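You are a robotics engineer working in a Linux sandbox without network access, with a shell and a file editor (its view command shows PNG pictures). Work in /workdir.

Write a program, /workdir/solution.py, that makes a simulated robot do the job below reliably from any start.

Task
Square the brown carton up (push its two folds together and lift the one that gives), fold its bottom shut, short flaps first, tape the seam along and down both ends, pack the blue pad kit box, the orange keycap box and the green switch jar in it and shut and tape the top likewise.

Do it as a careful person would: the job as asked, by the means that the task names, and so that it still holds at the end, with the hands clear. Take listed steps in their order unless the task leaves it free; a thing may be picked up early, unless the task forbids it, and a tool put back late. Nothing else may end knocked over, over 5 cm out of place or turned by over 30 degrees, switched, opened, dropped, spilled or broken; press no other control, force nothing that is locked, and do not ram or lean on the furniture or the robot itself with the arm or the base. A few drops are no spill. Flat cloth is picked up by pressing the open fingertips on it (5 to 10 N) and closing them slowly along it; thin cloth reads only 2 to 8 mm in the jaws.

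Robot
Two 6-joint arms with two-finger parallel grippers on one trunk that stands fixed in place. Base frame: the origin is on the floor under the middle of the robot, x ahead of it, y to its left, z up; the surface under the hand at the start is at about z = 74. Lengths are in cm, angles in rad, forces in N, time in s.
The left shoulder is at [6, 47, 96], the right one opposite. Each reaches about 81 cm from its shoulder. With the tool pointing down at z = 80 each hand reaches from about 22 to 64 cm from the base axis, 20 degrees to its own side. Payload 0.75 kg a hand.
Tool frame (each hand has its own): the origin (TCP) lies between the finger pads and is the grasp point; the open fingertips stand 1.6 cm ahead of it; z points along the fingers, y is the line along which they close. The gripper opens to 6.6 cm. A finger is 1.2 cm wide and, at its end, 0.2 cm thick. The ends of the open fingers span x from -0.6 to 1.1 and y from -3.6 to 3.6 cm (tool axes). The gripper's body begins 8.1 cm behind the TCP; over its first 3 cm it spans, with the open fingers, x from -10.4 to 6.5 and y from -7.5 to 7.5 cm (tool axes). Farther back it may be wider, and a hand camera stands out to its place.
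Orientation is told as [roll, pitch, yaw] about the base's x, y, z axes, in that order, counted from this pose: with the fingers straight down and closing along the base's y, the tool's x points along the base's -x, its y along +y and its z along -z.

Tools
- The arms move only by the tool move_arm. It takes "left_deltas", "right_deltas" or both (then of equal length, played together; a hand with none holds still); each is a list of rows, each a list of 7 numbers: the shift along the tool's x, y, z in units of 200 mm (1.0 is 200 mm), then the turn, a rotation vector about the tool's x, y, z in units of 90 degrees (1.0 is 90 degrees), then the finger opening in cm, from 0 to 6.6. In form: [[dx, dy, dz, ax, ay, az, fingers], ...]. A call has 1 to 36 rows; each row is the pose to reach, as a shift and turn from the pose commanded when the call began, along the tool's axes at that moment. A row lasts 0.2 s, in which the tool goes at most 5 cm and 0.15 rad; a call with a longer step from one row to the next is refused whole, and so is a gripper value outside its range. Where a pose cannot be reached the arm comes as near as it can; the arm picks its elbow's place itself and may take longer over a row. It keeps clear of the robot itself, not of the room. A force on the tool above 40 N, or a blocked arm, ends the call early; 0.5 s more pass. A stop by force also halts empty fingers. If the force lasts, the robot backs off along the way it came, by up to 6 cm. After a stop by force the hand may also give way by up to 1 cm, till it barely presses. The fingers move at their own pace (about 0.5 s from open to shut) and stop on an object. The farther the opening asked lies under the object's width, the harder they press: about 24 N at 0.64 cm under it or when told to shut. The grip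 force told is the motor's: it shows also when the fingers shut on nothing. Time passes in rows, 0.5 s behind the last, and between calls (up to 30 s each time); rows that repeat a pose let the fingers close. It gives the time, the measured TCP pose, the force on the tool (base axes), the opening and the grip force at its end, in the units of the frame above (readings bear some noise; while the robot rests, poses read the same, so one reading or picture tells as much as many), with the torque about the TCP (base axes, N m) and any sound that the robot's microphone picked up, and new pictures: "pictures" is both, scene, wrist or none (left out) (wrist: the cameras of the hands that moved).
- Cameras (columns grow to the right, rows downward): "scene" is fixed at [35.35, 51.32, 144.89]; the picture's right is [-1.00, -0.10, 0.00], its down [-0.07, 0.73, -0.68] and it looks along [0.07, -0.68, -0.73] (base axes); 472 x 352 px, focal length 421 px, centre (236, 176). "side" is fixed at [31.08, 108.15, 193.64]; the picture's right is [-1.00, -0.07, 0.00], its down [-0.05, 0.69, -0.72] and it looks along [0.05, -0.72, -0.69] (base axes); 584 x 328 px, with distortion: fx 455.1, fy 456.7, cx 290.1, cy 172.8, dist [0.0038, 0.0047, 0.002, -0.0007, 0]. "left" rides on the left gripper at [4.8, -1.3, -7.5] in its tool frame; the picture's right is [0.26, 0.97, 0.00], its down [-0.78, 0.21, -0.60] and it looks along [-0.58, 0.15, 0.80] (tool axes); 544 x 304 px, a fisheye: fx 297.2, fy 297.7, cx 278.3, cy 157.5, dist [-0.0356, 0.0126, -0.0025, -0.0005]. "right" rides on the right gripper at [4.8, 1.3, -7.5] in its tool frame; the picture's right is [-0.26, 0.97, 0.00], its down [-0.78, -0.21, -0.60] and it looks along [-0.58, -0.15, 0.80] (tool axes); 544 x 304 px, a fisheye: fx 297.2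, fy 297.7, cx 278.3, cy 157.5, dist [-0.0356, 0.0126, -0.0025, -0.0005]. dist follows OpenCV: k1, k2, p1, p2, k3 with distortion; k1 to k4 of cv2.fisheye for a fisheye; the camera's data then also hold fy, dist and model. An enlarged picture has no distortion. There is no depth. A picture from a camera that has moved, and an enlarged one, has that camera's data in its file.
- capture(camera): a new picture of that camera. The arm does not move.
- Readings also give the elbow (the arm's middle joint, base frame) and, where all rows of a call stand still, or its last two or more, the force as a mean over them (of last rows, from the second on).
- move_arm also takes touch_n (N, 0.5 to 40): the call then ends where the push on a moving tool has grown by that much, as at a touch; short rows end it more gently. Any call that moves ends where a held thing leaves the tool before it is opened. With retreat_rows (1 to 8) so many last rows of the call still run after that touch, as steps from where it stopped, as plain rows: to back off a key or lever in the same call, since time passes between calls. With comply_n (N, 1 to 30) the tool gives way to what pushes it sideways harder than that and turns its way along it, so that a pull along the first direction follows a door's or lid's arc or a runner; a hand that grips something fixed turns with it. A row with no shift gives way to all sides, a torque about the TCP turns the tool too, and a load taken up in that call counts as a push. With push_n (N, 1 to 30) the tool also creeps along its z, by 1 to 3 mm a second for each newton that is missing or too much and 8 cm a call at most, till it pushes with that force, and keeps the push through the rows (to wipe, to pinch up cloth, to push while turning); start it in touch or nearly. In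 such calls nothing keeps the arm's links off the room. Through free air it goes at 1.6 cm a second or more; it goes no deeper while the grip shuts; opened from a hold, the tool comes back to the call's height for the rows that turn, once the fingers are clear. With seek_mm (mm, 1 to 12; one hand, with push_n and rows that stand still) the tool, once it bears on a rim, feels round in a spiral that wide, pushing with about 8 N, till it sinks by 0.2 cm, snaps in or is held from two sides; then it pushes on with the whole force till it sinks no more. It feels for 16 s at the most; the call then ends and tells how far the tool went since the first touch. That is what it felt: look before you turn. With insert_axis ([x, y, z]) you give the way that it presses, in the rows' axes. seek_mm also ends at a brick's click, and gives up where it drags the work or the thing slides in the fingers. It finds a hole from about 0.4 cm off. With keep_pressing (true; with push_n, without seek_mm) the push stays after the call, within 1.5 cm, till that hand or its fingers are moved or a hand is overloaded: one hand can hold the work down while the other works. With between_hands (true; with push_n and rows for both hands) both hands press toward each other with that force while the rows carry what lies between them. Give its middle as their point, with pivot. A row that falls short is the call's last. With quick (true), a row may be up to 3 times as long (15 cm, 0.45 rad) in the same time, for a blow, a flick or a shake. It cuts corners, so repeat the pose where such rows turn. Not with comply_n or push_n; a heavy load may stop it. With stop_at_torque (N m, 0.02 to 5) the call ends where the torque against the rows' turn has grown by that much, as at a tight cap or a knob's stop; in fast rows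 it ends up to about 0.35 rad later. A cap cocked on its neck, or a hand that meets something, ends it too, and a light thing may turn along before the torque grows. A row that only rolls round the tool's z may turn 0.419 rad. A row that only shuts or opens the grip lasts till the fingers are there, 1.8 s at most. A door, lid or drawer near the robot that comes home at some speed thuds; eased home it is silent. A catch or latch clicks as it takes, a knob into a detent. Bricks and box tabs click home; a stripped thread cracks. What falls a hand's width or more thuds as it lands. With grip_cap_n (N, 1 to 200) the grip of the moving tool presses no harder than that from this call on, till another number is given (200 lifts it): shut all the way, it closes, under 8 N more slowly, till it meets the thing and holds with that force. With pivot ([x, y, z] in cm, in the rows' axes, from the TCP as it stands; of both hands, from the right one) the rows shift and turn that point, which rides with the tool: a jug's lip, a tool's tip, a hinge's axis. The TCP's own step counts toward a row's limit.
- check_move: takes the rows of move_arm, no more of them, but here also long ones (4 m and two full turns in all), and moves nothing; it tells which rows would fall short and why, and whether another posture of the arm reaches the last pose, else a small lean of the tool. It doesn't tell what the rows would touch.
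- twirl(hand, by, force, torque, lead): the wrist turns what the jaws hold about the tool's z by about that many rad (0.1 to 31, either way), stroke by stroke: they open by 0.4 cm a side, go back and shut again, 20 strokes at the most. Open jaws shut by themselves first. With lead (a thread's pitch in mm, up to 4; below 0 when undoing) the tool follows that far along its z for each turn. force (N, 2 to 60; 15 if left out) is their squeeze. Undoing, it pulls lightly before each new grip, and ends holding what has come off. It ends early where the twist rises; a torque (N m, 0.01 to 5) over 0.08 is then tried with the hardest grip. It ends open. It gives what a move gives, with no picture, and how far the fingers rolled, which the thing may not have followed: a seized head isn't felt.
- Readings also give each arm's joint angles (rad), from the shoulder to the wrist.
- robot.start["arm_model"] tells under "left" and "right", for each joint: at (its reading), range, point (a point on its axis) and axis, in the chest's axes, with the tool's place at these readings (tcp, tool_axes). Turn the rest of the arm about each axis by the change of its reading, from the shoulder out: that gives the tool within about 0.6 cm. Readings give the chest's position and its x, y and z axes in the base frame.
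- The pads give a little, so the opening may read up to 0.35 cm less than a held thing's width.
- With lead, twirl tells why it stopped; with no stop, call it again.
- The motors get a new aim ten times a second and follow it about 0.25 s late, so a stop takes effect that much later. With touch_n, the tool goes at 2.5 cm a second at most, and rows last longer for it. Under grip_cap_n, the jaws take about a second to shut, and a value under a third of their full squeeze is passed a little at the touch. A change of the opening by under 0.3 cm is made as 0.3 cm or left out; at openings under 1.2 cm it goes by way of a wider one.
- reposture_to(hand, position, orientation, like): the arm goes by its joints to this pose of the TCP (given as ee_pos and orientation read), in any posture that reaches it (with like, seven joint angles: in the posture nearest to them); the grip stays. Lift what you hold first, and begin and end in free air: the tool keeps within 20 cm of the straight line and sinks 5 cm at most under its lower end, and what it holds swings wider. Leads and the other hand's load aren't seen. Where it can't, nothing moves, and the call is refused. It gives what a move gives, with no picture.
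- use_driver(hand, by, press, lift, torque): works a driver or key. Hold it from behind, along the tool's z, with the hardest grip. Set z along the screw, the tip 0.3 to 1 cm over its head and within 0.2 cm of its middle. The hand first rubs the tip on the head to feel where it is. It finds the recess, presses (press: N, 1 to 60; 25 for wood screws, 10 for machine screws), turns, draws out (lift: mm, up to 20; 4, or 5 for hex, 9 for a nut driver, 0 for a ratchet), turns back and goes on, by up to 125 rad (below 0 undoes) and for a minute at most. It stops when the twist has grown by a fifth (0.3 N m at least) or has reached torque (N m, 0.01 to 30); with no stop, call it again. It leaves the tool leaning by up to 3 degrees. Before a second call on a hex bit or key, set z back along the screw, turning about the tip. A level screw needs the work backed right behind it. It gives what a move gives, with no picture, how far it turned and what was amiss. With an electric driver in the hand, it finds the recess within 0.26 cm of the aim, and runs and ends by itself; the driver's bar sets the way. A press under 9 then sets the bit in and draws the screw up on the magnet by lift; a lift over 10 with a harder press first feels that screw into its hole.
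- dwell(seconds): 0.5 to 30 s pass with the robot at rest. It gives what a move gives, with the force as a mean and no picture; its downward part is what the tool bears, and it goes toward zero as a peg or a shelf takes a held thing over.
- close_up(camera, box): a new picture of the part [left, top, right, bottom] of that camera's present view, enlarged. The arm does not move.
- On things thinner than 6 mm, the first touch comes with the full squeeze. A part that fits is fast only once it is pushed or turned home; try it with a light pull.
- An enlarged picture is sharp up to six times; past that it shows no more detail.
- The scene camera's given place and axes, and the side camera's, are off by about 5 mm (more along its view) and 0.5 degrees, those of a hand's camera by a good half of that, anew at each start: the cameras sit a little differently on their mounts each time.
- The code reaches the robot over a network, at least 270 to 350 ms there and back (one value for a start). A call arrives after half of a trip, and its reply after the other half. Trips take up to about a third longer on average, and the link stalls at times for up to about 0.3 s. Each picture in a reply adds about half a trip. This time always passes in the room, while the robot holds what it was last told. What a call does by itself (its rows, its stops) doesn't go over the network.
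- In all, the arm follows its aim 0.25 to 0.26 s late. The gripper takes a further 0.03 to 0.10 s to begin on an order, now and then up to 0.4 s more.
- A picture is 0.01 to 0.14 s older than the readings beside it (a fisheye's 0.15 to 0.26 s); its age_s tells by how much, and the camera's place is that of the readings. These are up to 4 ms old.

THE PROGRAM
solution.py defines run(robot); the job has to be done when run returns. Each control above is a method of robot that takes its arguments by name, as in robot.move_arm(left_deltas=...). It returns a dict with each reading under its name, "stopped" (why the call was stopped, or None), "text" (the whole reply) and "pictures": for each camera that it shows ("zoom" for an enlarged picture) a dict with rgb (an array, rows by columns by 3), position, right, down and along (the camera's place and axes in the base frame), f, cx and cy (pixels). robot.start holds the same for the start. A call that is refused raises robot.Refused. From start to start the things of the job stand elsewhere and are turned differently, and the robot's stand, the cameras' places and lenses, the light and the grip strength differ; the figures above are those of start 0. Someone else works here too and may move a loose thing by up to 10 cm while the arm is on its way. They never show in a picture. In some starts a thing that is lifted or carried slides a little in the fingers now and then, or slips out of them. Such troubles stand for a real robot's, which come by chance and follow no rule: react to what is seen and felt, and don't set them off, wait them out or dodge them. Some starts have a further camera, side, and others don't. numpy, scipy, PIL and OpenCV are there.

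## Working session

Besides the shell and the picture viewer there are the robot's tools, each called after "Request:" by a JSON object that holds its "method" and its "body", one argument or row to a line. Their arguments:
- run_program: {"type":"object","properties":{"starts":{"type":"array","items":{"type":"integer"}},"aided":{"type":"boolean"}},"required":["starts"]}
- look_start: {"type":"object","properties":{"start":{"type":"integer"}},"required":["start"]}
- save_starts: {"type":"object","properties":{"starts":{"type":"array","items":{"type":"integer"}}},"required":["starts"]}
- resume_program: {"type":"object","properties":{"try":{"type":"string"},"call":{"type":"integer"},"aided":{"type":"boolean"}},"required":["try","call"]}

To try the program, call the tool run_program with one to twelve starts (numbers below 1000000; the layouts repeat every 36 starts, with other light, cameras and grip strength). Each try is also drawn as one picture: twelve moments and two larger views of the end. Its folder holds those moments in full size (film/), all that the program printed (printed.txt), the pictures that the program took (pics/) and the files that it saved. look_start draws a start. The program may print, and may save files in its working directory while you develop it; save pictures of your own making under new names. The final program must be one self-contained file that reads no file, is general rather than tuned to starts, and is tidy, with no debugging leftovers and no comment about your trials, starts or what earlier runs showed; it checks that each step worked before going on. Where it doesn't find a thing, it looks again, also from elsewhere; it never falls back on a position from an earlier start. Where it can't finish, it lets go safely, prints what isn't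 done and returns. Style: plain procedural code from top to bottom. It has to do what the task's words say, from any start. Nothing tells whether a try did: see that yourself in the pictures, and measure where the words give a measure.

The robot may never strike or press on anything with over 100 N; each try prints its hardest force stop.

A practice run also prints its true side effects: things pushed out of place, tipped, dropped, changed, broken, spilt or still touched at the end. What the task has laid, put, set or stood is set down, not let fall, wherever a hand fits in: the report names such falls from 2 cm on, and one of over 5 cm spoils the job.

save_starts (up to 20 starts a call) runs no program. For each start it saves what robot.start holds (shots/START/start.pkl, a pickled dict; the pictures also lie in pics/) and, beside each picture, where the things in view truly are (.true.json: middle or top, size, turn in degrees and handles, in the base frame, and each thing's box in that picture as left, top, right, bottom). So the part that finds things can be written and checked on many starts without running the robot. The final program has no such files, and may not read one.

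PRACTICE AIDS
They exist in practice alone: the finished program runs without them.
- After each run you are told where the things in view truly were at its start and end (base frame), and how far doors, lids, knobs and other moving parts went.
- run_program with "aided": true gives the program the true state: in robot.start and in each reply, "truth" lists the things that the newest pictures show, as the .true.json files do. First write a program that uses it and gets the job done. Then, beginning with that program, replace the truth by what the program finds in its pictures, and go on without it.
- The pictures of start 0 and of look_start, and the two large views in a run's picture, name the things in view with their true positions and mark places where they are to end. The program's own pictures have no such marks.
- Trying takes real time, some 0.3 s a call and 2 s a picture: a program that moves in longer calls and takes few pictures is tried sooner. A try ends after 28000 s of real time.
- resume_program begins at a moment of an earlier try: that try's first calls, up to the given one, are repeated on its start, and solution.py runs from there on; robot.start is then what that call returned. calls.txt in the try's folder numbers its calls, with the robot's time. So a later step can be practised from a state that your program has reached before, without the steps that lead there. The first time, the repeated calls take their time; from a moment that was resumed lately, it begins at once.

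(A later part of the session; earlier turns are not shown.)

```bash
cd /workdir; sed -n 520,1084p src/c_job.py | cut -c1-260 | head -c 29500
```

```text
# ---------------------------------------------------------------- flaps

def flap_pose(hand, c, f, top, long, angle, radius, g, lean, back, rise=0.0):
    """The hand's pose that has its outer fingertip on a flap, leaning outward and toward the shoulder; and the flap's own way."""
    inward = -SIDE[hand] * np.cross(UP, f) if long else SIDE[hand] * f
    x = -f if long else SIDE[hand] * np.cross(UP, f)
    hinge = at(c, top - BOARD * (1 if long else 2)) - (WIDTH if long else LENGTH) / 2 * inward
    along, out = sin(angle) * inward + cos(angle) * UP, sin(angle) * UP - cos(angle) * inward
    for more in range(0, 21, 2):
        r = axes(tan(lean) * inward - tan(back + more) * x - UP, x)
        p = tip(hinge + radius * along + BOARD * out + rise * UP, r, abs(g), -np.sign(r[:, 1] @ inward) * g / 2)
        if stretch(hand, *p[:2]) < REACH:
            break
    return p, along


def both(step):
    return step if isinstance(step, dict) else dict.fromkeys(HANDS, step)


def flap_moves(place, steps, step=1.0):
    return move(**{h: [flap_pose(h, *place, *both(s)[h])[0] for s in steps] for h in both(steps[0])}, step=step)


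def flap_approach(place, first):
    """Comes in along each flap, which lies a good twenty degrees inside of its first step, and from above."""
    paths = {}
    for h, s in both(first).items():
        (p, r, g), _ = flap_pose(h, *place, *s)
        along = flap_pose(h, *place, min(s[0] + 22, 0), *s[1:])[1]
        paths[h] = [(p + 3 * along + (1.5 + 2 * np.hypot(*along[:2]) + 1.5 * (s[2] < 0)) * UP, r, g), (p + 3 * along, r, g), (p, r, g)]
    travel(**{h: path[0] for h, path in paths.items()})
    move(**paths, step=1.5)
    settle()


def flap_push(place, steps):
    """Pushes flaps through these steps, making up for what each arm trails; tells whether they went freely."""
    trail = {h: np.zeros(3) for h in HANDS}
    for step in map(both, steps):
        goals = {h: flap_pose(h, *place, *s) for h, s in step.items()}
        for _ in range(3):
            stopped = move(**{h: (p - trail[h], r, g) for h, ((p, r, g), _) in goals.items()}, step=0.7)
            flap_note(step, place) if DEV.get('flaps') else None  #dev
            if stopped or any(opening(h) > abs(s[2]) + 0.8 or held_up(h) > 3.5 for h, s in step.items()):
                log('  flap blocked'); flap_note(step, place); zoom('blocked', at(place[0], place[2] + 2), 17)  #dev
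                return False
            behind = 0
            for h, ((p, _, _), along) in goals.items():
                miss = trail[h] + 0.8 * (pose(h)[0] - p)
                miss -= (miss @ along) * along * (step[h][0] < 100)
                miss *= min(1, 3 / max(np.linalg.norm(miss), 1e-6))
                behind = max(behind, np.linalg.norm(miss - trail[h]) * (step[h][0] < 60))
                trail[h] = miss
            if behind < 0.5:
                break
    return True


def flap_leave():
    move(**{h: (*pose(h), 4.5) for h in HANDS}, step=1.5)
    move(**{h: within_reach(h, at(pose(h)[0], 103), pose(h)[1]) for h in HANDS}, step=1.5)


SHORT_STEPS = [(-24, 5, 5, 8, 24), (5, 5, 4.4, 14, 24), (20, 5, 4.4, 17, 23), (36, 5, 4.4, 21, 20), (54, 5, 4.4, 26, 15),
               (72, 5, 4.4, 29, 10), (90, 5, 4.4, 30, 7), (98, 4.8, 2.6, 27, 6), (108, 4.6, 0, 22, 6), (122, 4.5, 0, 15, 5),
               (133, 4.4, 0, 11, 5), (142, 4.3, 0, 7, 5), (149, 4.3, 0, 5, 5), (155, 4.3, 0, 4, 5)]
LONG_STEPS = [(-35, 5.2, 4.8, 28, 0), (-15, 5, 4.4, 28, 0), (5, 5.2, 4.2, 30, 0), (15, 5.2, 4.2, 32, 0), (25, 5.2, 4.2, 36, 0), (36, 5.2, 4.2, 40, 0),
              (48, 5.1, 4.2, 46, 0), (62, 5, 3.6, 51, 0), (78, 4.8, 2.6, 50, 0), (93, 4.8, 1.6, 46, 0)]
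LONG_HOLD = (94, 4, 0, 42, 0)
LONG_RELEASE = [(70, 5, 1.6, 44, 0), (45, 5.2, 1.6, 42, 0), (30, 5.5, 1.6, 42, 0, 5)]


def fold_shorts(c, f, top, now, most):
    """Folds the short flaps in and creases them, bent past flat, so that they stay down."""
    place = (c, f, top, False)
    steps = [{h: max((t for t in SHORT_STEPS if t[0] <= min(s[0], most[h]))) for h in HANDS} for s in SHORT_STEPS if s[0] > min(min(now) - 35, 60)]
    flap_approach(place, {h: (min(s[0], angle - 24), *s[1:]) for (h, s), angle in zip(steps[0].items(), now)})
    if not flap_push(place, steps[1:] + steps[-1:]):
        return flap_leave()
    flap_moves(place, [(120, 4.3, 0, 14, 5), (90, 4.5, 0, 14, 8), (60, 5, 0, 14, 14), (60, 5, 0, 14, 26, 8)], 1.5)


def long_start(now):
    return min(now, 0) - 22, 5.2, 4.8, 28, 0


def long_steps(now):
    """The steps that bring a long flap from this angle to flat."""
    return [s for s in LONG_STEPS if s[0] > now - 10]


def fold_longs(c, f, top, now):
    """Folds and creases both long flaps at once."""
    place = (c, f, top, True)
    flap_approach(place, dict(zip(HANDS, map(long_start, now))))
    if not flap_push(place, long_steps(min(*now, 0)) + LONG_STEPS[-1:]):
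        return flap_leave()
    flap_moves(place, LONG_RELEASE, 1.5)


def fold_longs_in_turn(c, f, top, now):
    """The left hand, astride its long flap, keeps the near short flap down while the right folds the other; then it folds its own."""
    place, now = (c - 5 * f, f, top, True), np.minimum(now, 0)
    flap_approach(place, {'left': (now[0] - 22, 5.5, OPEN, 12, 5), 'right': long_start(now[1])})
    astride = (0, -1.4, 5.8, 10, 5)
    steps = [{'left': (-65, 2.3, OPEN, 12, 5)}, {'left': astride}] + [{'left': astride, 'right': s} for s in long_steps(now[1])[:-1] + [LONG_HOLD]]
    if not flap_push(place, steps):
        return flap_leave()
    flap_moves(place, [{'left': s} for s in ((-70, 2, OPEN, 12, 5), (-45, 5.5, OPEN, 15, 5), (-38, 5, 4.8, 28, 0))], 1.5)
    if not flap_push(place, [{'left': s} for s in long_steps(-8) + LONG_STEPS[-1:]]):
        return flap_leave()
    flap_moves(place, LONG_RELEASE, 1.5)


def fold_last_long(c, f, top, now):
    """One hand presses its flap shut and so keeps the carton in place while the other folds the flap that still stands."""
    place, (hand, other) = (c, f, top, True), [HANDS[k] for k in np.argsort(now)]
    flap_approach(place, {hand: long_start(min(now)), other: long_steps(20)[0]})
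    if not flap_push(place, [{other: s} for s in long_steps(40)[:-1] + [LONG_HOLD, (99, *LONG_HOLD[1:])]]):
        return flap_leave()
    if not flap_push(place, [{hand: s} for s in long_steps(min(*now, 0)) + LONG_STEPS[-1:]]):
        return flap_leave()
    flap_moves(place, LONG_RELEASE, 1.5)


def spread_longs(c, f, top):
    """Hooks the long flaps from inside and bends them outward to make room for the hand."""
    place = (c, f, top, True)
    flap_approach(place, (24, 5.2, -OPEN, 8, 8))
    flap_push(place, [(angle, 5.2, -OPEN, 8, 8) for angle in (0, -12, -24, -36, -50, -64)])
    note('spread')  #dev
    flap_moves(place, [(-45, 5.2, -OPEN, 8, 8), (-15, 5.5, -OPEN, 8, 8), (-15, 5.5, -OPEN, 8, 8, 8)], 1.5)


# ---------------------------------------------------------------- taping

def gun_path(c, nose):
    """From the lying gun's handle up to where it has swung against the hand, which lies back on the way to keep the gun nearly level."""
    tcp = at(c, TABLE + 2.9) + turn(UP, heading(nose)) @ GUN_GRIP
    options = sorted(((yaw, roll) for yaw in range(-10, 11, 2) for roll in range(-6, 7, 2)), key=np.linalg.norm)
    for back in range(35, -1, -5):
        for yaw, roll in options:
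            r = turn(UP, yaw) @ turn(nose, roll) @ axes(-UP, nose)
            path = [(at(tcp + 5 * (a / 62) ** 2 * nose, TABLE + 20.85 * sin(a + 8)), turn(np.cross(nose, UP), back * a / (62 - back)) @ r)
                    for a in np.linspace(0, 62 - back, 5)]
            path.append((path[-1][0] + UP, path[-1][1]))
            q = np.array([joints('right', *p) for p in path + [(path[-1][0] + 12 * UP, path[-1][1]), (tcp + 9 * UP, r)]])
            if np.ptp(q[:, 5]) < 1.2 and np.abs(q[:, 5]).max() < HIGH[5] - 0.06 and q[:, 4].min() > 0.2:
                return path
    raise Failed('the tape gun is out of reach')


def gun_pose(c, f, top, a, h, lean, across=0.0):
    """The right hand's pose that has the roller a along the seam and h over it, the gun leaning toward the robot as nearly so as the arm reaches."""
    l, (roller, gun) = np.cross(UP, f), S['gun']
    turns = [turn(l, -lean - more) @ np.column_stack([-UP, f, -l]) @ gun.T for more in sorted(range(-12, 13), key=abs)]
    poses = [(at(c, top + h) + a * f + across * l - r @ roller, r) for r in turns]
    return min(poses, key=lambda p: max(stretch('right', *p), REACH + 0.4))


def roller_at(c, f, top):
    """How far the roller is along the seam, and how high over it."""
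    p, r = pose('right')
    return np.array([f, UP]) @ (p + r @ S['gun'][0] - at(c, top))


def holding_gun():
    return 1.6 < opening('right') < 2.8 and S['grip']['right'] == 0 and S['reply']['right_grasp_force'] > 3


def grip_gun(c, nose, side, path):
    """Comes down to the path's start, looking at the gun on the way, and grips its handle loosely; gives the path as corrected, or None."""
    travel(right=(path[0][0] + 14 * UP, path[0][1], OPEN))
    slack = 4.5 if side else 3
    for height in (10, 4):
        move(right=(path[0][0] + height * UP, path[0][1]))
        settle(['right'])
        seen = see_gun(*look('right'), [np.r_[c[:2], heading(nose)]], slack, side, True)
        told_gun(seen and seen[1:])  #dev
        if not seen or np.linalg.norm(seen[1] - c) > slack - 0.2:
            return None
        across = np.cross(UP, nose)
        shift = (seen[1] - c + (path[0][0] - c) @ nose * (seen[2] - nose)) @ across * across
        c, path = c + shift, [(p + shift, r) for p, r in path]
    if not move(right=(*path[0], 5 + abs(sin(side))), step=1.5):
        fingers(0, ['right'], grip_cap_n=10)
    return path if 1.6 < opening('right') < 3.8 else None


def release_gun():
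    fingers(5.5, ['right'], grip_cap_n=200)
    move(right=within_reach('right', *shifted('right', 9 * UP)[:2]))


def tip_gun(c, nose, side):
    """Takes the gun that stands on edge by its handle and tips it over onto its plate."""
    tcp, r = lying_gun(np.r_[c[:2], heading(nose)], side)[5].mean(0) + 0.6 * UP, gun_path(c, nose)[0][1]
    path = grip_gun(c, nose, side, [within_reach('right', tcp + a / 25 * UP, turn(nose, -a * sin(side)) @ r) for a in (0, 25, 50)])
    if path:
        fingers(0, ['right'], grip_cap_n=200)
        move(right=path[1:], step=1.5)
        st('tipped', ['right'])  #dev
    release_gun()


def turn_gun_over(c, nose):
    """Lifts the gun by its handle's end until it hangs, stands it on its nose and lays it down on its plate."""
    tcp, r = gun_path(c + turn(UP, heading(nose)) @ vec(-5.2, 3.5, 0), nose)[0]
    path = grip_gun(c, nose, 180, [within_reach('right', tcp + 14 * (a / 90) ** 2 * nose + 28 * sin(a) * UP, r) for a in range(0, 91, 15)])
    foot, r = vec(max(52, S['edge'] + 22), S['home'][0][1], TABLE), axes(-UP, way(180))
    if path and not move(right=path[1:], step=1.5):
        fingers(0, ['right'], grip_cap_n=200)
        travel(right=within_reach('right', foot + vec(2.9, 0, 30), r))
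        st('hanging', ['right'])  #dev
    if holding_gun():
        bear_down(['right'], 0.8, 9)
        st('on nose', ['right'])  #dev
        arm = vec(2.9, 0, pose('right')[0][2] - TABLE)
        move(right=[within_reach('right', foot + arm, r)] * 4, grip_cap_n=10)
        move(right=[within_reach('right', foot + turn(way(90), -a) @ arm + max(a - 50, 0) / 7 * way(0), r) for a in range(10, 91, 10)], step=1.2)
        st('laid', ['right'])  #dev
        S['lies'] = (foot - 10 * way(0), way(0), 0)
    release_gun()


def lift_gun(c, nose):
    """Lifts the gun's handle in a loose grip, so that it swings against the hand, and then holds it tight."""
    path = grip_gun(c, nose, 0, gun_path(c, nose))
    if path:
        move(right=path[1:], step=1.5)
    fingers(0 if holding_gun() else 5, ['right'], grip_cap_n=200)
    st('gun up', ['right'])  #dev
    if holding_gun():
        move(right=within_reach('right', at(path[-1][0], 102), path[-1][1]))
    gun = axes(vec(cos(GUN_STOP), 0, -sin(GUN_STOP)), vec(sin(GUN_STOP), 0, cos(GUN_STOP))).T
    S['gun'] = (gun @ (GUN_ROLLER - GUN_GRIP + 0.5 * way(0)), gun)


def take_gun():
    """Picks the gun up, after laying it on its plate if it has fallen otherwise. Its home follows half way where someone has moved it."""
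    last = S['lies'][0]
    c, nose, side = find_gun()
    if np.linalg.norm(c - last) > 4:
        S['home'] = (S['home'][0] + (c - last) / 2, S['home'][1])
    for tries in range(9):
        grip = at(c, TABLE + 3) - (10.5 if side else 5.3) * nose
        awkward = grip[0] < 27 + 4 * max(nose[0], 0) or stretch('right', grip, DOWN_AXES) > REACH
        if awkward and side % 180 == 0 and tries % 3 < 2:
            drag(c, nose, c + 10 * unit(vec(48, -47, TABLE) - c), 0, {'right': vec(2.5, 0, 0)}, TABLE + 5.7, 6, 0.4)
        elif side == 180:
            turn_gun_over(c, nose)
        elif side:
            tip_gun(c, nose, side)
        else:
            lift_gun(c, nose)
        if holding_gun():
            return
        c, nose, side = find_gun()
    raise Failed('the tape gun is not picked up')


def lay_gun():
    """Lowers the gun, nearly level, onto its nose and lays down its handle, which turns in the fingers."""
    c, nose, _ = S['lies'] = (*S['home'], 0)
    path = gun_path(c - 1.2 * nose, nose)
    above = within_reach('right', at(path[-1][0], 102), path[-1][1])
    if travel(right=above) and holding_gun():
        reposture('right', *above)
    need(gap(pose('right'), above)[0] < 3 or not holding_gun(), 'the tape gun is not put back')
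    for point in path[::-1]:
        gun_state('  lay') if DEV.get('gun') else None  #dev
        if holding_gun():
            move(right=point, step=1.5)
    release_gun()


def return_gun():
    """Puts the gun back, anew if it has slipped and come to lie elsewhere."""
    for last in (False, False, True):
        if holding_gun():
            lay_gun()
        (c, nose, side), (home, direction) = find_gun(), S['home']
        log('   gun off home', (c - home)[:2], round(wrap(heading(nose) - heading(direction))))  #dev
        if last or (np.linalg.norm(c - home) < 3.5 and nose @ direction > cos(20) and not side):
            return
        take_gun()


def sight_side(c, f, top):
    """The left camera sees the held gun and the carton from the side, until the roller is where it is thought to be. Tells whether it is."""
    l = np.cross(UP, f)
    for ahead in (2, 4, 0, 6, 3):
        go_clear(left=look_pose('left', at(c, top + 14) + ahead * f + 32 * l, at(c, top + 3) + 10 * f))
        settle(['right'])
        (p, r), (roller, gun) = pose('right'), S['gun']
        view, known = onto_side(*look('left'), standing(S['carton']))
        (seen, seen_axes), share = see_from_side(view, p + r @ roller, r @ gun, f)
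        told_held(f'side {known:.2f}', seen, seen_axes, share, c, f, top)  #dev
        if known > 0.5 and share > 0.45:
            S['gun'] = (r.T @ (seen - p), r.T @ seen_axes)
            roll((c, f, top), [(15, 1.5, 18)], 1)
            if np.linalg.norm(np.cross(seen - p - r @ roller, l)) < 1.2:
                return True
    return False


def sight_front(c, f, top, widest, bias=(0, 0)):
    """The left camera sees the held gun along the seam: that tells how far it is off the seam and tilted."""
    l, (p, r), (roller, gun) = np.cross(UP, f), pose('right'), S['gun']
    view = onto_seam(*look('left'), c, f, top)
    (seen, seen_axes), share = see_from_front(view, p + r @ roller, r @ gun, f, np.arange(-widest, widest + 1.0))
    told_held('front', seen, seen_axes, share, c, f, top)  #dev
    r, tilt = S['aim']['right'][1], np.degrees(np.arcsin(seen_axes[2, 2])) - bias[1]
    S['gun'] = (roller + r.T @ l * ((seen - c) @ l - bias[0]), r.T @ turn(f, -tilt) @ r @ gun)


def hold_seam(c, f, top):
    """The left hand's open fingers press both long flaps shut near the robot; tells whether neither flap has got between them."""
    r = axes(tan(25) * f - UP, -f)
    spot = at(c, top) + max(-6.5, (S['edge'] + 1.5 - c[0]) / f[0]) * f + 0.3 * np.cross(UP, f)
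    travel(left=tip(spot + 9 * UP, r, OPEN))
    settle(['left'])
    move(left=[tip(spot + 5 * UP, r, OPEN), tip(spot + UP, r, OPEN), tip(spot - 0.6 * UP, r, 4)], step=1)
    move(left=tip(spot - 1.5 * UP, r, 4), step=0.5)
    st('hold', ['left'])  #dev
    return held_up('left') < 2


def hold_beside(c, f, top):
    """The left hand makes way for the gun and, leaning in from the left, presses its shut fingers on the flap."""
    l = np.cross(UP, f)
    r, spot = axes(tan(10) * f - l - UP, -f), at(c, top) + 2 * f + 6 * l
    way_there = vec((-8, 2, 4), (0, 1, 3), (0, 0, 1), (0, 0.4, -1.1)) @ np.array([f, l, UP])
    move(left=[shifted('left', 3.5 * UP)] + [tip(spot + p, r, 0) for p in way_there], step=1.5)


def roll(place, steps, step):
    return move(right=[gun_pose(*place, *s) for s in steps], step=step, spin=0.05)


def rub_far_wall(place):
    """Rolls down and up the far wall, harder and to either side until the tape has been heard to run."""
    start = S['rips']
    for a, across in ((8.7, 0.8), (8, 0.8), (7.6, -0.2), (7.2, 1.9)):
        roll(place, [(14.5, -1.5, 7, across)], 1)
        before = S['rips']  #dev
        roll(place, [(a, -1.5, 7, across)], 0.5)
        pressed = S['rips']  #dev
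        roll(place, [(a, -5.8, 7, across)], 0.3)
        gun_note('wall', *place); down = S['rips']  #dev
        roll(place, [(a, -0.5, 7, across)], 0.3)
        log('     rips', a, across, pressed - before, down - pressed, S['rips'] - down)  #dev
        if S['rips'] - start > 2 or not holding_gun():
            break


def climb_corner(place):
    """Rolls over the far corner; tells whether the roller rests on top."""
    for a, h in ((9.9, 2.3), (9.0, 3.4), (8.0, 4.5)):
        roll(place, [(a + 0.1, h - 1.2, 12, 0.3), (a + 0.4, h, 12), (a, h - 0.4, 12), (a, -0.8, 12), (min(a, 8.5) - 0.3, -1.0, 10)], 0.25)
        gun_note('on', *place)  #dev
        if roller_at(*place)[0] < 11.5 and roller_at(*place)[1] > 0:
            return holding_gun()
    return False


def roll_along(place, end):
    """Rolls along the seam to this station; tells whether the roller got there on top."""
    roll(place, [(min(roller_at(*place)[0], 8.5) - 0.2, -1.0, 10), (end, -1.0, 10)], 0.5)
    gun_note('along', *place)  #dev
    a, h = roller_at(*place)
    return holding_gun() and a < end + 3.5 and h > -0.3


def lay_strip(place, line):
    """With the flaps held shut: sights the gun onto the seam and rolls it up the far wall and along the top."""
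    for widest in (6, 3):
        settle(['right'])
        sight_front(*place, widest)
        roll(place, [(15, 1.5, 18)], 1)
    gun_note('hover', *place); mark('hover')  #dev
    rub_far_wall(line)
    if holding_gun() and climb_corner(line):
        sight_front(*place, 4, (-0.2, -2))
        if roll_along(line, 2.5):
            hold_beside(*place)
            roll_along(line, -9)


def tape(c, f, top, across):
    """Brings the gun in from the right, sights it, lays one strip and takes it away again."""
    l = np.cross(UP, f)
    place, line = (c, f, top), (c + across * l, f, top)
    p, r = gun_pose(*place, 15.5, 2.5, 18)
    outside = (at(p - 26 * l - 3 * f, 106), r)
    travel(right=outside)
    move(right=[(p - 14 * l, r), (p, r)])
    if holding_gun() and sight_side(*place):
        if hold_seam(*line):
            lay_strip(place, line)
        move(left=[shifted('left', -4 * S['aim']['left'][1][:, 2]), shifted('left', 5 * l + 8 * UP)], step=1)
        mark('taped')  #dev
    a, h = roller_at(*place)
    rise = 3 * f if a > 11.5 else max(6.5 - h, 0) * UP
    move(right=[shifted('right', rise), shifted('right', rise - 12 * l)], step=2)
    travel(right=outside)


def untaped(c, f, top, views):
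    """Looks at both ends of the carton too, and names the stretches that lack tape."""
    l, x = np.cross(UP, f), np.r_[S['carton'][:4], SHUT, S['carton'][8]]
    go_clear(left=look_pose('left', at(c, top + 12) - 22 * f + 17 * l, at(c, top - 2) - 10 * f),
             right=look_pose('right', at(c, top + 13) + 19 * f - 19 * l, at(c, top - 2) + 10 * f))
    close = [onto_carton(view, standing(x)) for view in look(*HANDS)]
    marks = tape_marks(close, x)
    marks[1] = np.convolve(tape_marks(views[:2] + close, x)[1], (0.5, 0.5), 'valid')
    log('   marks', ' | '.join(' '.join('%d' % (100 * v) for v in m) for m in marks))  #dev
    return [name for name, mark in zip(('far end', 'seam', 'near end'), marks) if mark.min() < 0.07]


def tape_end(end, c, f, top, flaps):
    """Lays a strip from either end, turning the carton round in between, and more as long as a stretch has not stuck; gives the carton's place."""
    missing, states = ['seam'], [flaps]
    for across in (0, 0, 0.4, -0.4, 0, 0.4, -0.4):
        if 'near end' in missing and 'far end' not in missing:
            f = -f
        c, f = slide_in_place(end, c, f, states)
        mark('ready')  #dev
        rest('left')
        take_gun()
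        tape(c, f, top, across)
        return_gun()
        c, f, flaps, views = find_standing(c, f, top, *([SHUT, CREASED] if 'seam' in missing else [SHUT]))
        shut = min(flaps[2:]) > 80
        missing, states = (untaped(c, f, top, views), [SHUT]) if shut else (['seam'], [flaps])
        note('closed', True, 14); log('missing', missing); mark('closed')  #dev
        if not missing:
            break
    need(shut, f'the {end} is not taped')
    S['flaws'] += [f"the {end}'s {name} is not wholly taped" for name in missing]
    return c, f


# ---------------------------------------------------------------- shutting an end, turning the carton over

def astray(c, f, goal, g):
    """By how many degrees the standing carton has to be turned, if it is not where it should be; else None."""
    yaw = wrap(heading(g) - heading(f))
    log('placed?', (c - goal)[:2], round(-yaw))  #dev
    return yaw if np.linalg.norm(c - goal) > 2 or abs(yaw) > 6 else None


def slide_in_place(end, c, f, states):
    """Slides and turns the carton, its upper flaps folded, by two fingertips at opposite corners; gives where it then stands."""
    goal, g, top = work_place(end)
    for _ in range(7):
        yaw = astray(c, f, goal, g)
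        if yaw is None:
            break
        steps = 1 + abs(yaw) // 66
        to = goal if steps == 1 else vec(max(goal[0], S['edge'] + 10), goal[1], TABLE)
        corner = max((vec(i, j, 0) for i in (-7.5, 7.5) for j in (-5, 5)), key=lambda p: (turn(UP, heading(f) + yaw / steps / 2) @ p)[1])
        need(np.linalg.norm(c - goal) < 14, 'the carton has got out of reach')
        drag(c, f, to, yaw / steps + np.clip(yaw, -3, 3), {h: SIDE[h] * corner for h in HANDS}, top, 9, 0.6)
        c, f, *_ = find_standing(to, turn(UP, yaw / steps) @ f, top, *states)
    return c, f


def stand_ready(end, c, f, flaps):
    """Sees that the open carton stands on its work place."""
    goal, g, top = work_place(end)
    for _ in range(3):
        yaw = astray(c, f, goal, g)
        if yaw is None:
            break
        turned = turn(UP, np.clip(yaw, -40, 40)) @ f
        shift_carton(c, f, top, goal, turned)
        c, f, flaps, _ = find_standing(goal, turned, top, UPRIGHT)
    return c, f, top, flaps


def erect(c, u, goal):
    """Squares the carton and stands it bottom up on its work place, anew if it has fallen over."""
    for last in (False, False, True):
        c, u, angle = square(c, u, goal)
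        rest('left')
        stand_up(c, u, angle)
        mark('standing')  #dev
        try:
            return stand_ready('bottom', *find_standing(*work_place('bottom'), UPRIGHT)[:3])
        except Failed:
            need(not last, 'the carton is not stood up')
            u = None


def shut_end(end, c, f, top, flaps):
    """Folds the upper flaps, short ones first; gives the carton's place and flap angles."""
    packed = end == 'top'
    most, least_rest = ({'left': 133, 'right': 149}, vec(70, 80)) if packed else (both(155), vec(83, 83))
    for _ in range(3):
        fold_shorts(c, f, top, flaps[:2], most)
        c, f, flaps, _ = find_standing(c, f, top, np.r_[85, 85, flaps[2:]])
        mark('shorts')  #dev
        if all(flaps[:2] > least_rest):
            break
    need(min(flaps[:2]) > 65, f'the short {end} flaps are not folded')
    for _ in range(4):
        if max(flaps[2:]) > 36:
            fold_last_long(c, f, top, flaps[2:])
        elif packed or min(flaps[:2]) < 80:
            fold_longs_in_turn(c, f, top, flaps[2:])
        else:
            fold_longs(c, f, top, flaps[2:])
        c, f, flaps, _ = find_standing(c, f, top, np.r_[np.minimum(flaps[:2], 89), 50, 50])
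        mark('longs')  #dev
        if min(flaps[2:]) > 36:
            break
    need(min(flaps[2:]) > 33, f'the long {end} flaps are not folded')
    return c, f, top, flaps


def flip(c, f):
    """Takes the carton firmly between the fingertips of both hands by its long walls and turns it over."""
    grip = FLAP + 2.3
    height = WALL + FLAP + BOARD - grip
    place, g, _ = work_place('top')
    place, g = vec(max(place[0], S['edge'] + 9.5), place[1] - 0.3, TABLE), turn(UP, 2) @ g
    via = vec(max(37.5, place[0]), -4, TABLE)

    def hands(p, z, f, out, roll):
        l = np.cross(UP, f)
        return {h: tip(at(p, TABLE + z) + SIDE[h] * (WIDTH / 2 + BOARD + out) * l, turn(l, roll + FLIP_ROLL[h]) @ axes(-SIDE[h] * l, -f), 3) for h in HANDS}

    def play(steps, step):
        path = [hands(*s) for s in steps]
        return move(**{h: [p[h] for p in path] for h in HANDS}, step=step, spin=0.09)

    travel(**hands(c, 22, f, 4, 0))
    play([(c, grip, f, 2.5, 0)], 2)
    settle()
    play([(c, grip, f, -1.2, 0)], 0.5)
    kept_apart = sum(SIDE[h] * (pose(h)[0] - S['aim'][h][0]) @ np.cross(UP, f) for h in HANDS)
    out = -1.2 - max(3.3 - kept_apart, 0) / 2
    play([(c, grip, f, out, 0)], 0.5)
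    st('squeeze'); note('squeeze')  #dev
    play([(c, grip + 2, f, out, 0)] + [(via, 21, way(-12), out, a) for a in range(0, 181, 30)] + [(place, height + 4, g, out, 180)], 1.5)
    st('turned'); note('turned')  #dev
    bear_down(HANDS, 0.4, 4.5)
    st('down'); note('down')  #dev
    height = np.mean([pose(h)[0][2] for h in HANDS]) - TABLE
    play([(place, height, g, 2.5, 180), (place, 24, g, 4, 180)], 2)


def turn_over(c, f):
    """Turns the carton until its taped end no longer shows; gives its place and flap angles."""
    for _ in range(3):
        flip(*slide_in_place('bottom', c, f, [SHUT]))
        c, f, flaps, views = find_standing(*work_place('top'), UPRIGHT)
        log('   still taped?', np.median(tape_marks(views[:2], np.r_[S['carton'][:4], SHUT, 0])[1]))  #dev
        if np.median(tape_marks(views[:2], np.r_[S['carton'][:4], SHUT, 0])[1]) < 0.25:
            return c, f, flaps
        c, f, *_ = find_standing(c, f, work_place('bottom')[2], SHUT)
    raise Failed('the carton is not turned over')
```

```bash
cd /workdir; cat src/d_main.py; cat src/t_x.py; cat src/devhead.py
```

```text
# ---------------------------------------------------------------- the job

def job():
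    c, u = survey()
    goal = squaring_place(*S['home'])
    rest('right')
    clear_room(work_room(c, u, goal), outline(c, u, -11, 26, -13, 13))
    mark('cleared')  #dev
    c, f = tape_end('bottom', *shut_end('bottom', *erect(c, u, goal)))
    c, f, top, _ = stand_ready('top', *turn_over(c, f))
    mark('flipped')  #dev
    spread_longs(c, f, top)
    mark('spread')  #dev
    c, f, flaps = pack(c, f, top)
    tape_end('top', *shut_end('top', c, f, top, flaps))


def let_go():
    """Puts the tape gun back, sets down whatever else a hand still holds, and takes both hands clear."""
    try:
        if 'gun' in S and holding_gun():
            return_gun()
    except Failed as trouble:
        S['flaws'].append(str(trouble))
    for h in HANDS:
        if S['grip'][h] == 0 and opening(h) > 0.2:
            bear_down([h], 0.5, 30)
            fingers(OPEN, [h], grip_cap_n=200)
    rest(*HANDS)


def run(robot):
    robot = start(robot)  #dev
    #final begin(robot)
    try:
        job()
    except Exception as trouble:
        import traceback; isinstance(trouble, Failed) or log('CRASH', traceback.format_exc()[-900:])  #dev
        S['flaws'].append(f'{trouble}, and the steps after that are not done')
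    let_go()
    log('END', S['flaws'])  #dev
    print('Not done: ' + '; '.join(S['flaws']) if S['flaws'] else 'The carton is packed, shut and taped.')


def run(robot):
    robot = start(robot)
    n = int(os.getcwd().split('start')[-1]); rng = np.random.default_rng(n)
    try:
        survey(); rest('left')
        for k in range(3):
            take_gun()
            place = work_place('top'); c, f, top = place; l = np.cross(UP, f)
            p, r = gun_pose(*place, 15.5, 2.5, 18)
            outside = (at(p - 26 * l - 3 * f, 106), r)
            travel(right=outside)
            home = gun_path(S['home'][0], S['home'][1])[-1]
            t = rng.uniform(0.0, 0.7) if k != 1 else 0
            p, r = blend(outside, (at(home[0], 102), home[1]), t)
            if k == 1: p, r = vec(rng.uniform(36, 44), rng.uniform(-52, -44), 101), turn(f, 14) @ r
            travel(right=within_reach('right', p, r))
            fingers(5, ['right']); wait(2)
            g = things(('right', 'side', 'scene')).get('red tape gun'); log('DROPPED', k, round(t, 2), g and (g['centre'], g['yaw'], g['tilt']))
            mark('dropped')
            return_gun()
    except Exception as trouble:
        import traceback; log('FAILED', trouble if isinstance(trouble, Failed) else traceback.format_exc()[-900:])
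import os, glob, pickle
from PIL import Image
np.set_printoptions(precision=1, suppress=True, linewidth=200)
DEV = {'n': 0, 'log': None, 'cam': {}, 'warn': set()}
def log(*a):
    if DEV['log'] is None: DEV['log'] = open('log.txt', 'w')
    print(*a, file=DEV['log'], flush=True)
def save(pic, name):
    DEV['n'] += 1
    Image.fromarray(pic['rgb']).save(f"s{DEV['n']:02d}_{str(name).replace(' ','_')}.png")
def zoom(name, p, half=25, cam='side'):
    rb = S['robot']
    if not S.get('side', 1): cam = 'scene'
    if cam not in DEV['cam']: DEV['cam'][cam] = rb.capture(camera=cam)['pictures'][cam]
    c = DEV['cam'][cam]; d = np.asarray(p, float) - c['position']; z = d @ c['along']
    u = np.array([c['cx'] + c['f'] * (d @ c['right']) / z, c['cy'] + c['f'] * (d @ c['down']) / z]); H, W = c['rgb'].shape[:2]
    h = min(half * c['f'] / z, H / 2); w = h * W / H
    u[0] = np.clip(u[0], w, W - w); u[1] = np.clip(u[1], h, H - h)
    save(rb.close_up(camera=cam, box=[int(u[0] - w), int(u[1] - h), int(u[0] + w), int(u[1] + h)])['pictures']['zoom'], name)
def shot(name, cam):
    r = S['robot'].capture(camera=cam); save(r['pictures'][cam], name); return r
def st(name='', hands=HANDS):
    r = S['reply']
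    for h in hands:
        p, R = pose(h)
        log(f"  {name} {h[0]} p={p} err={p - S['aim'][h][0]} F={np.round(r[h + '_ft_force'])} o={r[h + '_opening']} g={r[h + '_grasp_force']}")
class Spy:
    def __init__(s, rb): s.rb = rb; s.start = rb.start; s.Refused = rb.Refused; s.n = 0
    def __getattr__(s, name):
        f = getattr(s.rb, name)
        def g(**k):
            s.n += 1
            r = f(**k)
            for l in (r.get('text') or '').split('\n'):
                if 'out of reach' in l or 'heard' in l or 'left the' in l: log('  TEXT', s.n, l[:160])
            if r.get('stopped'): log('  STOPPED', s.n, r['stopped'][:110])
            return r
        return g
def mark(name):
    os.makedirs('state', exist_ok=True)
    pickle.dump({k: v for k, v in S.items() if k != 'robot'} | {'reply': {a: b for a, b in S['reply'].items() if a != 'pictures'}}, open(f"state/{S['robot'].n}.pkl", 'wb'))
    log(f"== {name} call {S['robot'].n} t={S['reply']['clock']:.0f}")
def start(robot, run=None, call=0):
    rb = Spy(robot)
    if run is None: begin(rb); S['side'] = 'side' in rb.start['pictures']; S['T'] = {}
    else:
        S.update(pickle.load(open(glob.glob(f'/workdir/runs/{run}*/state/{call}.pkl')[0], 'rb'))); S['robot'] = rb; rb.n = call
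    S.setdefault('rips', 0)
    S['aided'] = 'truth' in rb.start
    return rb
HULL = np.array([(x, y, z) for x in (-6, -11.3) for y in (-2.2, 2.2) for z in (-9.5, -13.8)] + [(x, y, z) for x in (-2, 2) for y in (-7.5, 7.5) for z in (-8.1, -11.3)]
    + [(6.3, y, z) for y in (-2, 2) for z in (-7.3, -9.4)] + [(0, 0, 1.6)] + [(x, y, z) for x in (-2.3, 2.3) for y in (-2.3, 2.3) for z in (-15, -22)])
def platform(h, p, r):
    P = p + HULL @ r.T
    return np.maximum(P[:, 0] - 19.9, P[:, 2] - 84).min()
_lead = lead
def lead(h, p, r):
    q, d = joints(h, p, r), stretch(h, p, r)
    bad = [i for i in range(6) if q[i] < LOW[i] + .05 or q[i] > HIGH[i] - .05] + (['far'] if d > 59.3 else [])
    bad += ['body'] if platform(h, p, r) < -1.5 else []
    key = (h, tuple(bad), S['robot'].n)
    if bad and key not in DEV['warn']: DEV['warn'].add(key); log('  LIMIT', S['robot'].n, h, bad, p, np.round(q, 2).tolist(), round(d, 1))
    return _lead(h, p, r)

def resume(robot):
    """Finds the saved state that belongs to this moment; gives the robot and the mark's name."""
    n = os.getcwd().split('start')[-1]
    for d in sorted(glob.glob(f'/workdir/runs/*_start{n}'), reverse=True):
        if d == os.getcwd() or not os.path.exists(d + '/log.txt'): continue
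        for l in open(d + '/log.txt'):
            if l.startswith('== ') and abs(float(l.split('t=')[1]) - robot.start['clock']) < 7:
                w = l.split(); rb = start(robot, d.split('/')[-1], int(w[3])); log('resumed', d[-12:], l.strip()); return rb, w[1]
```

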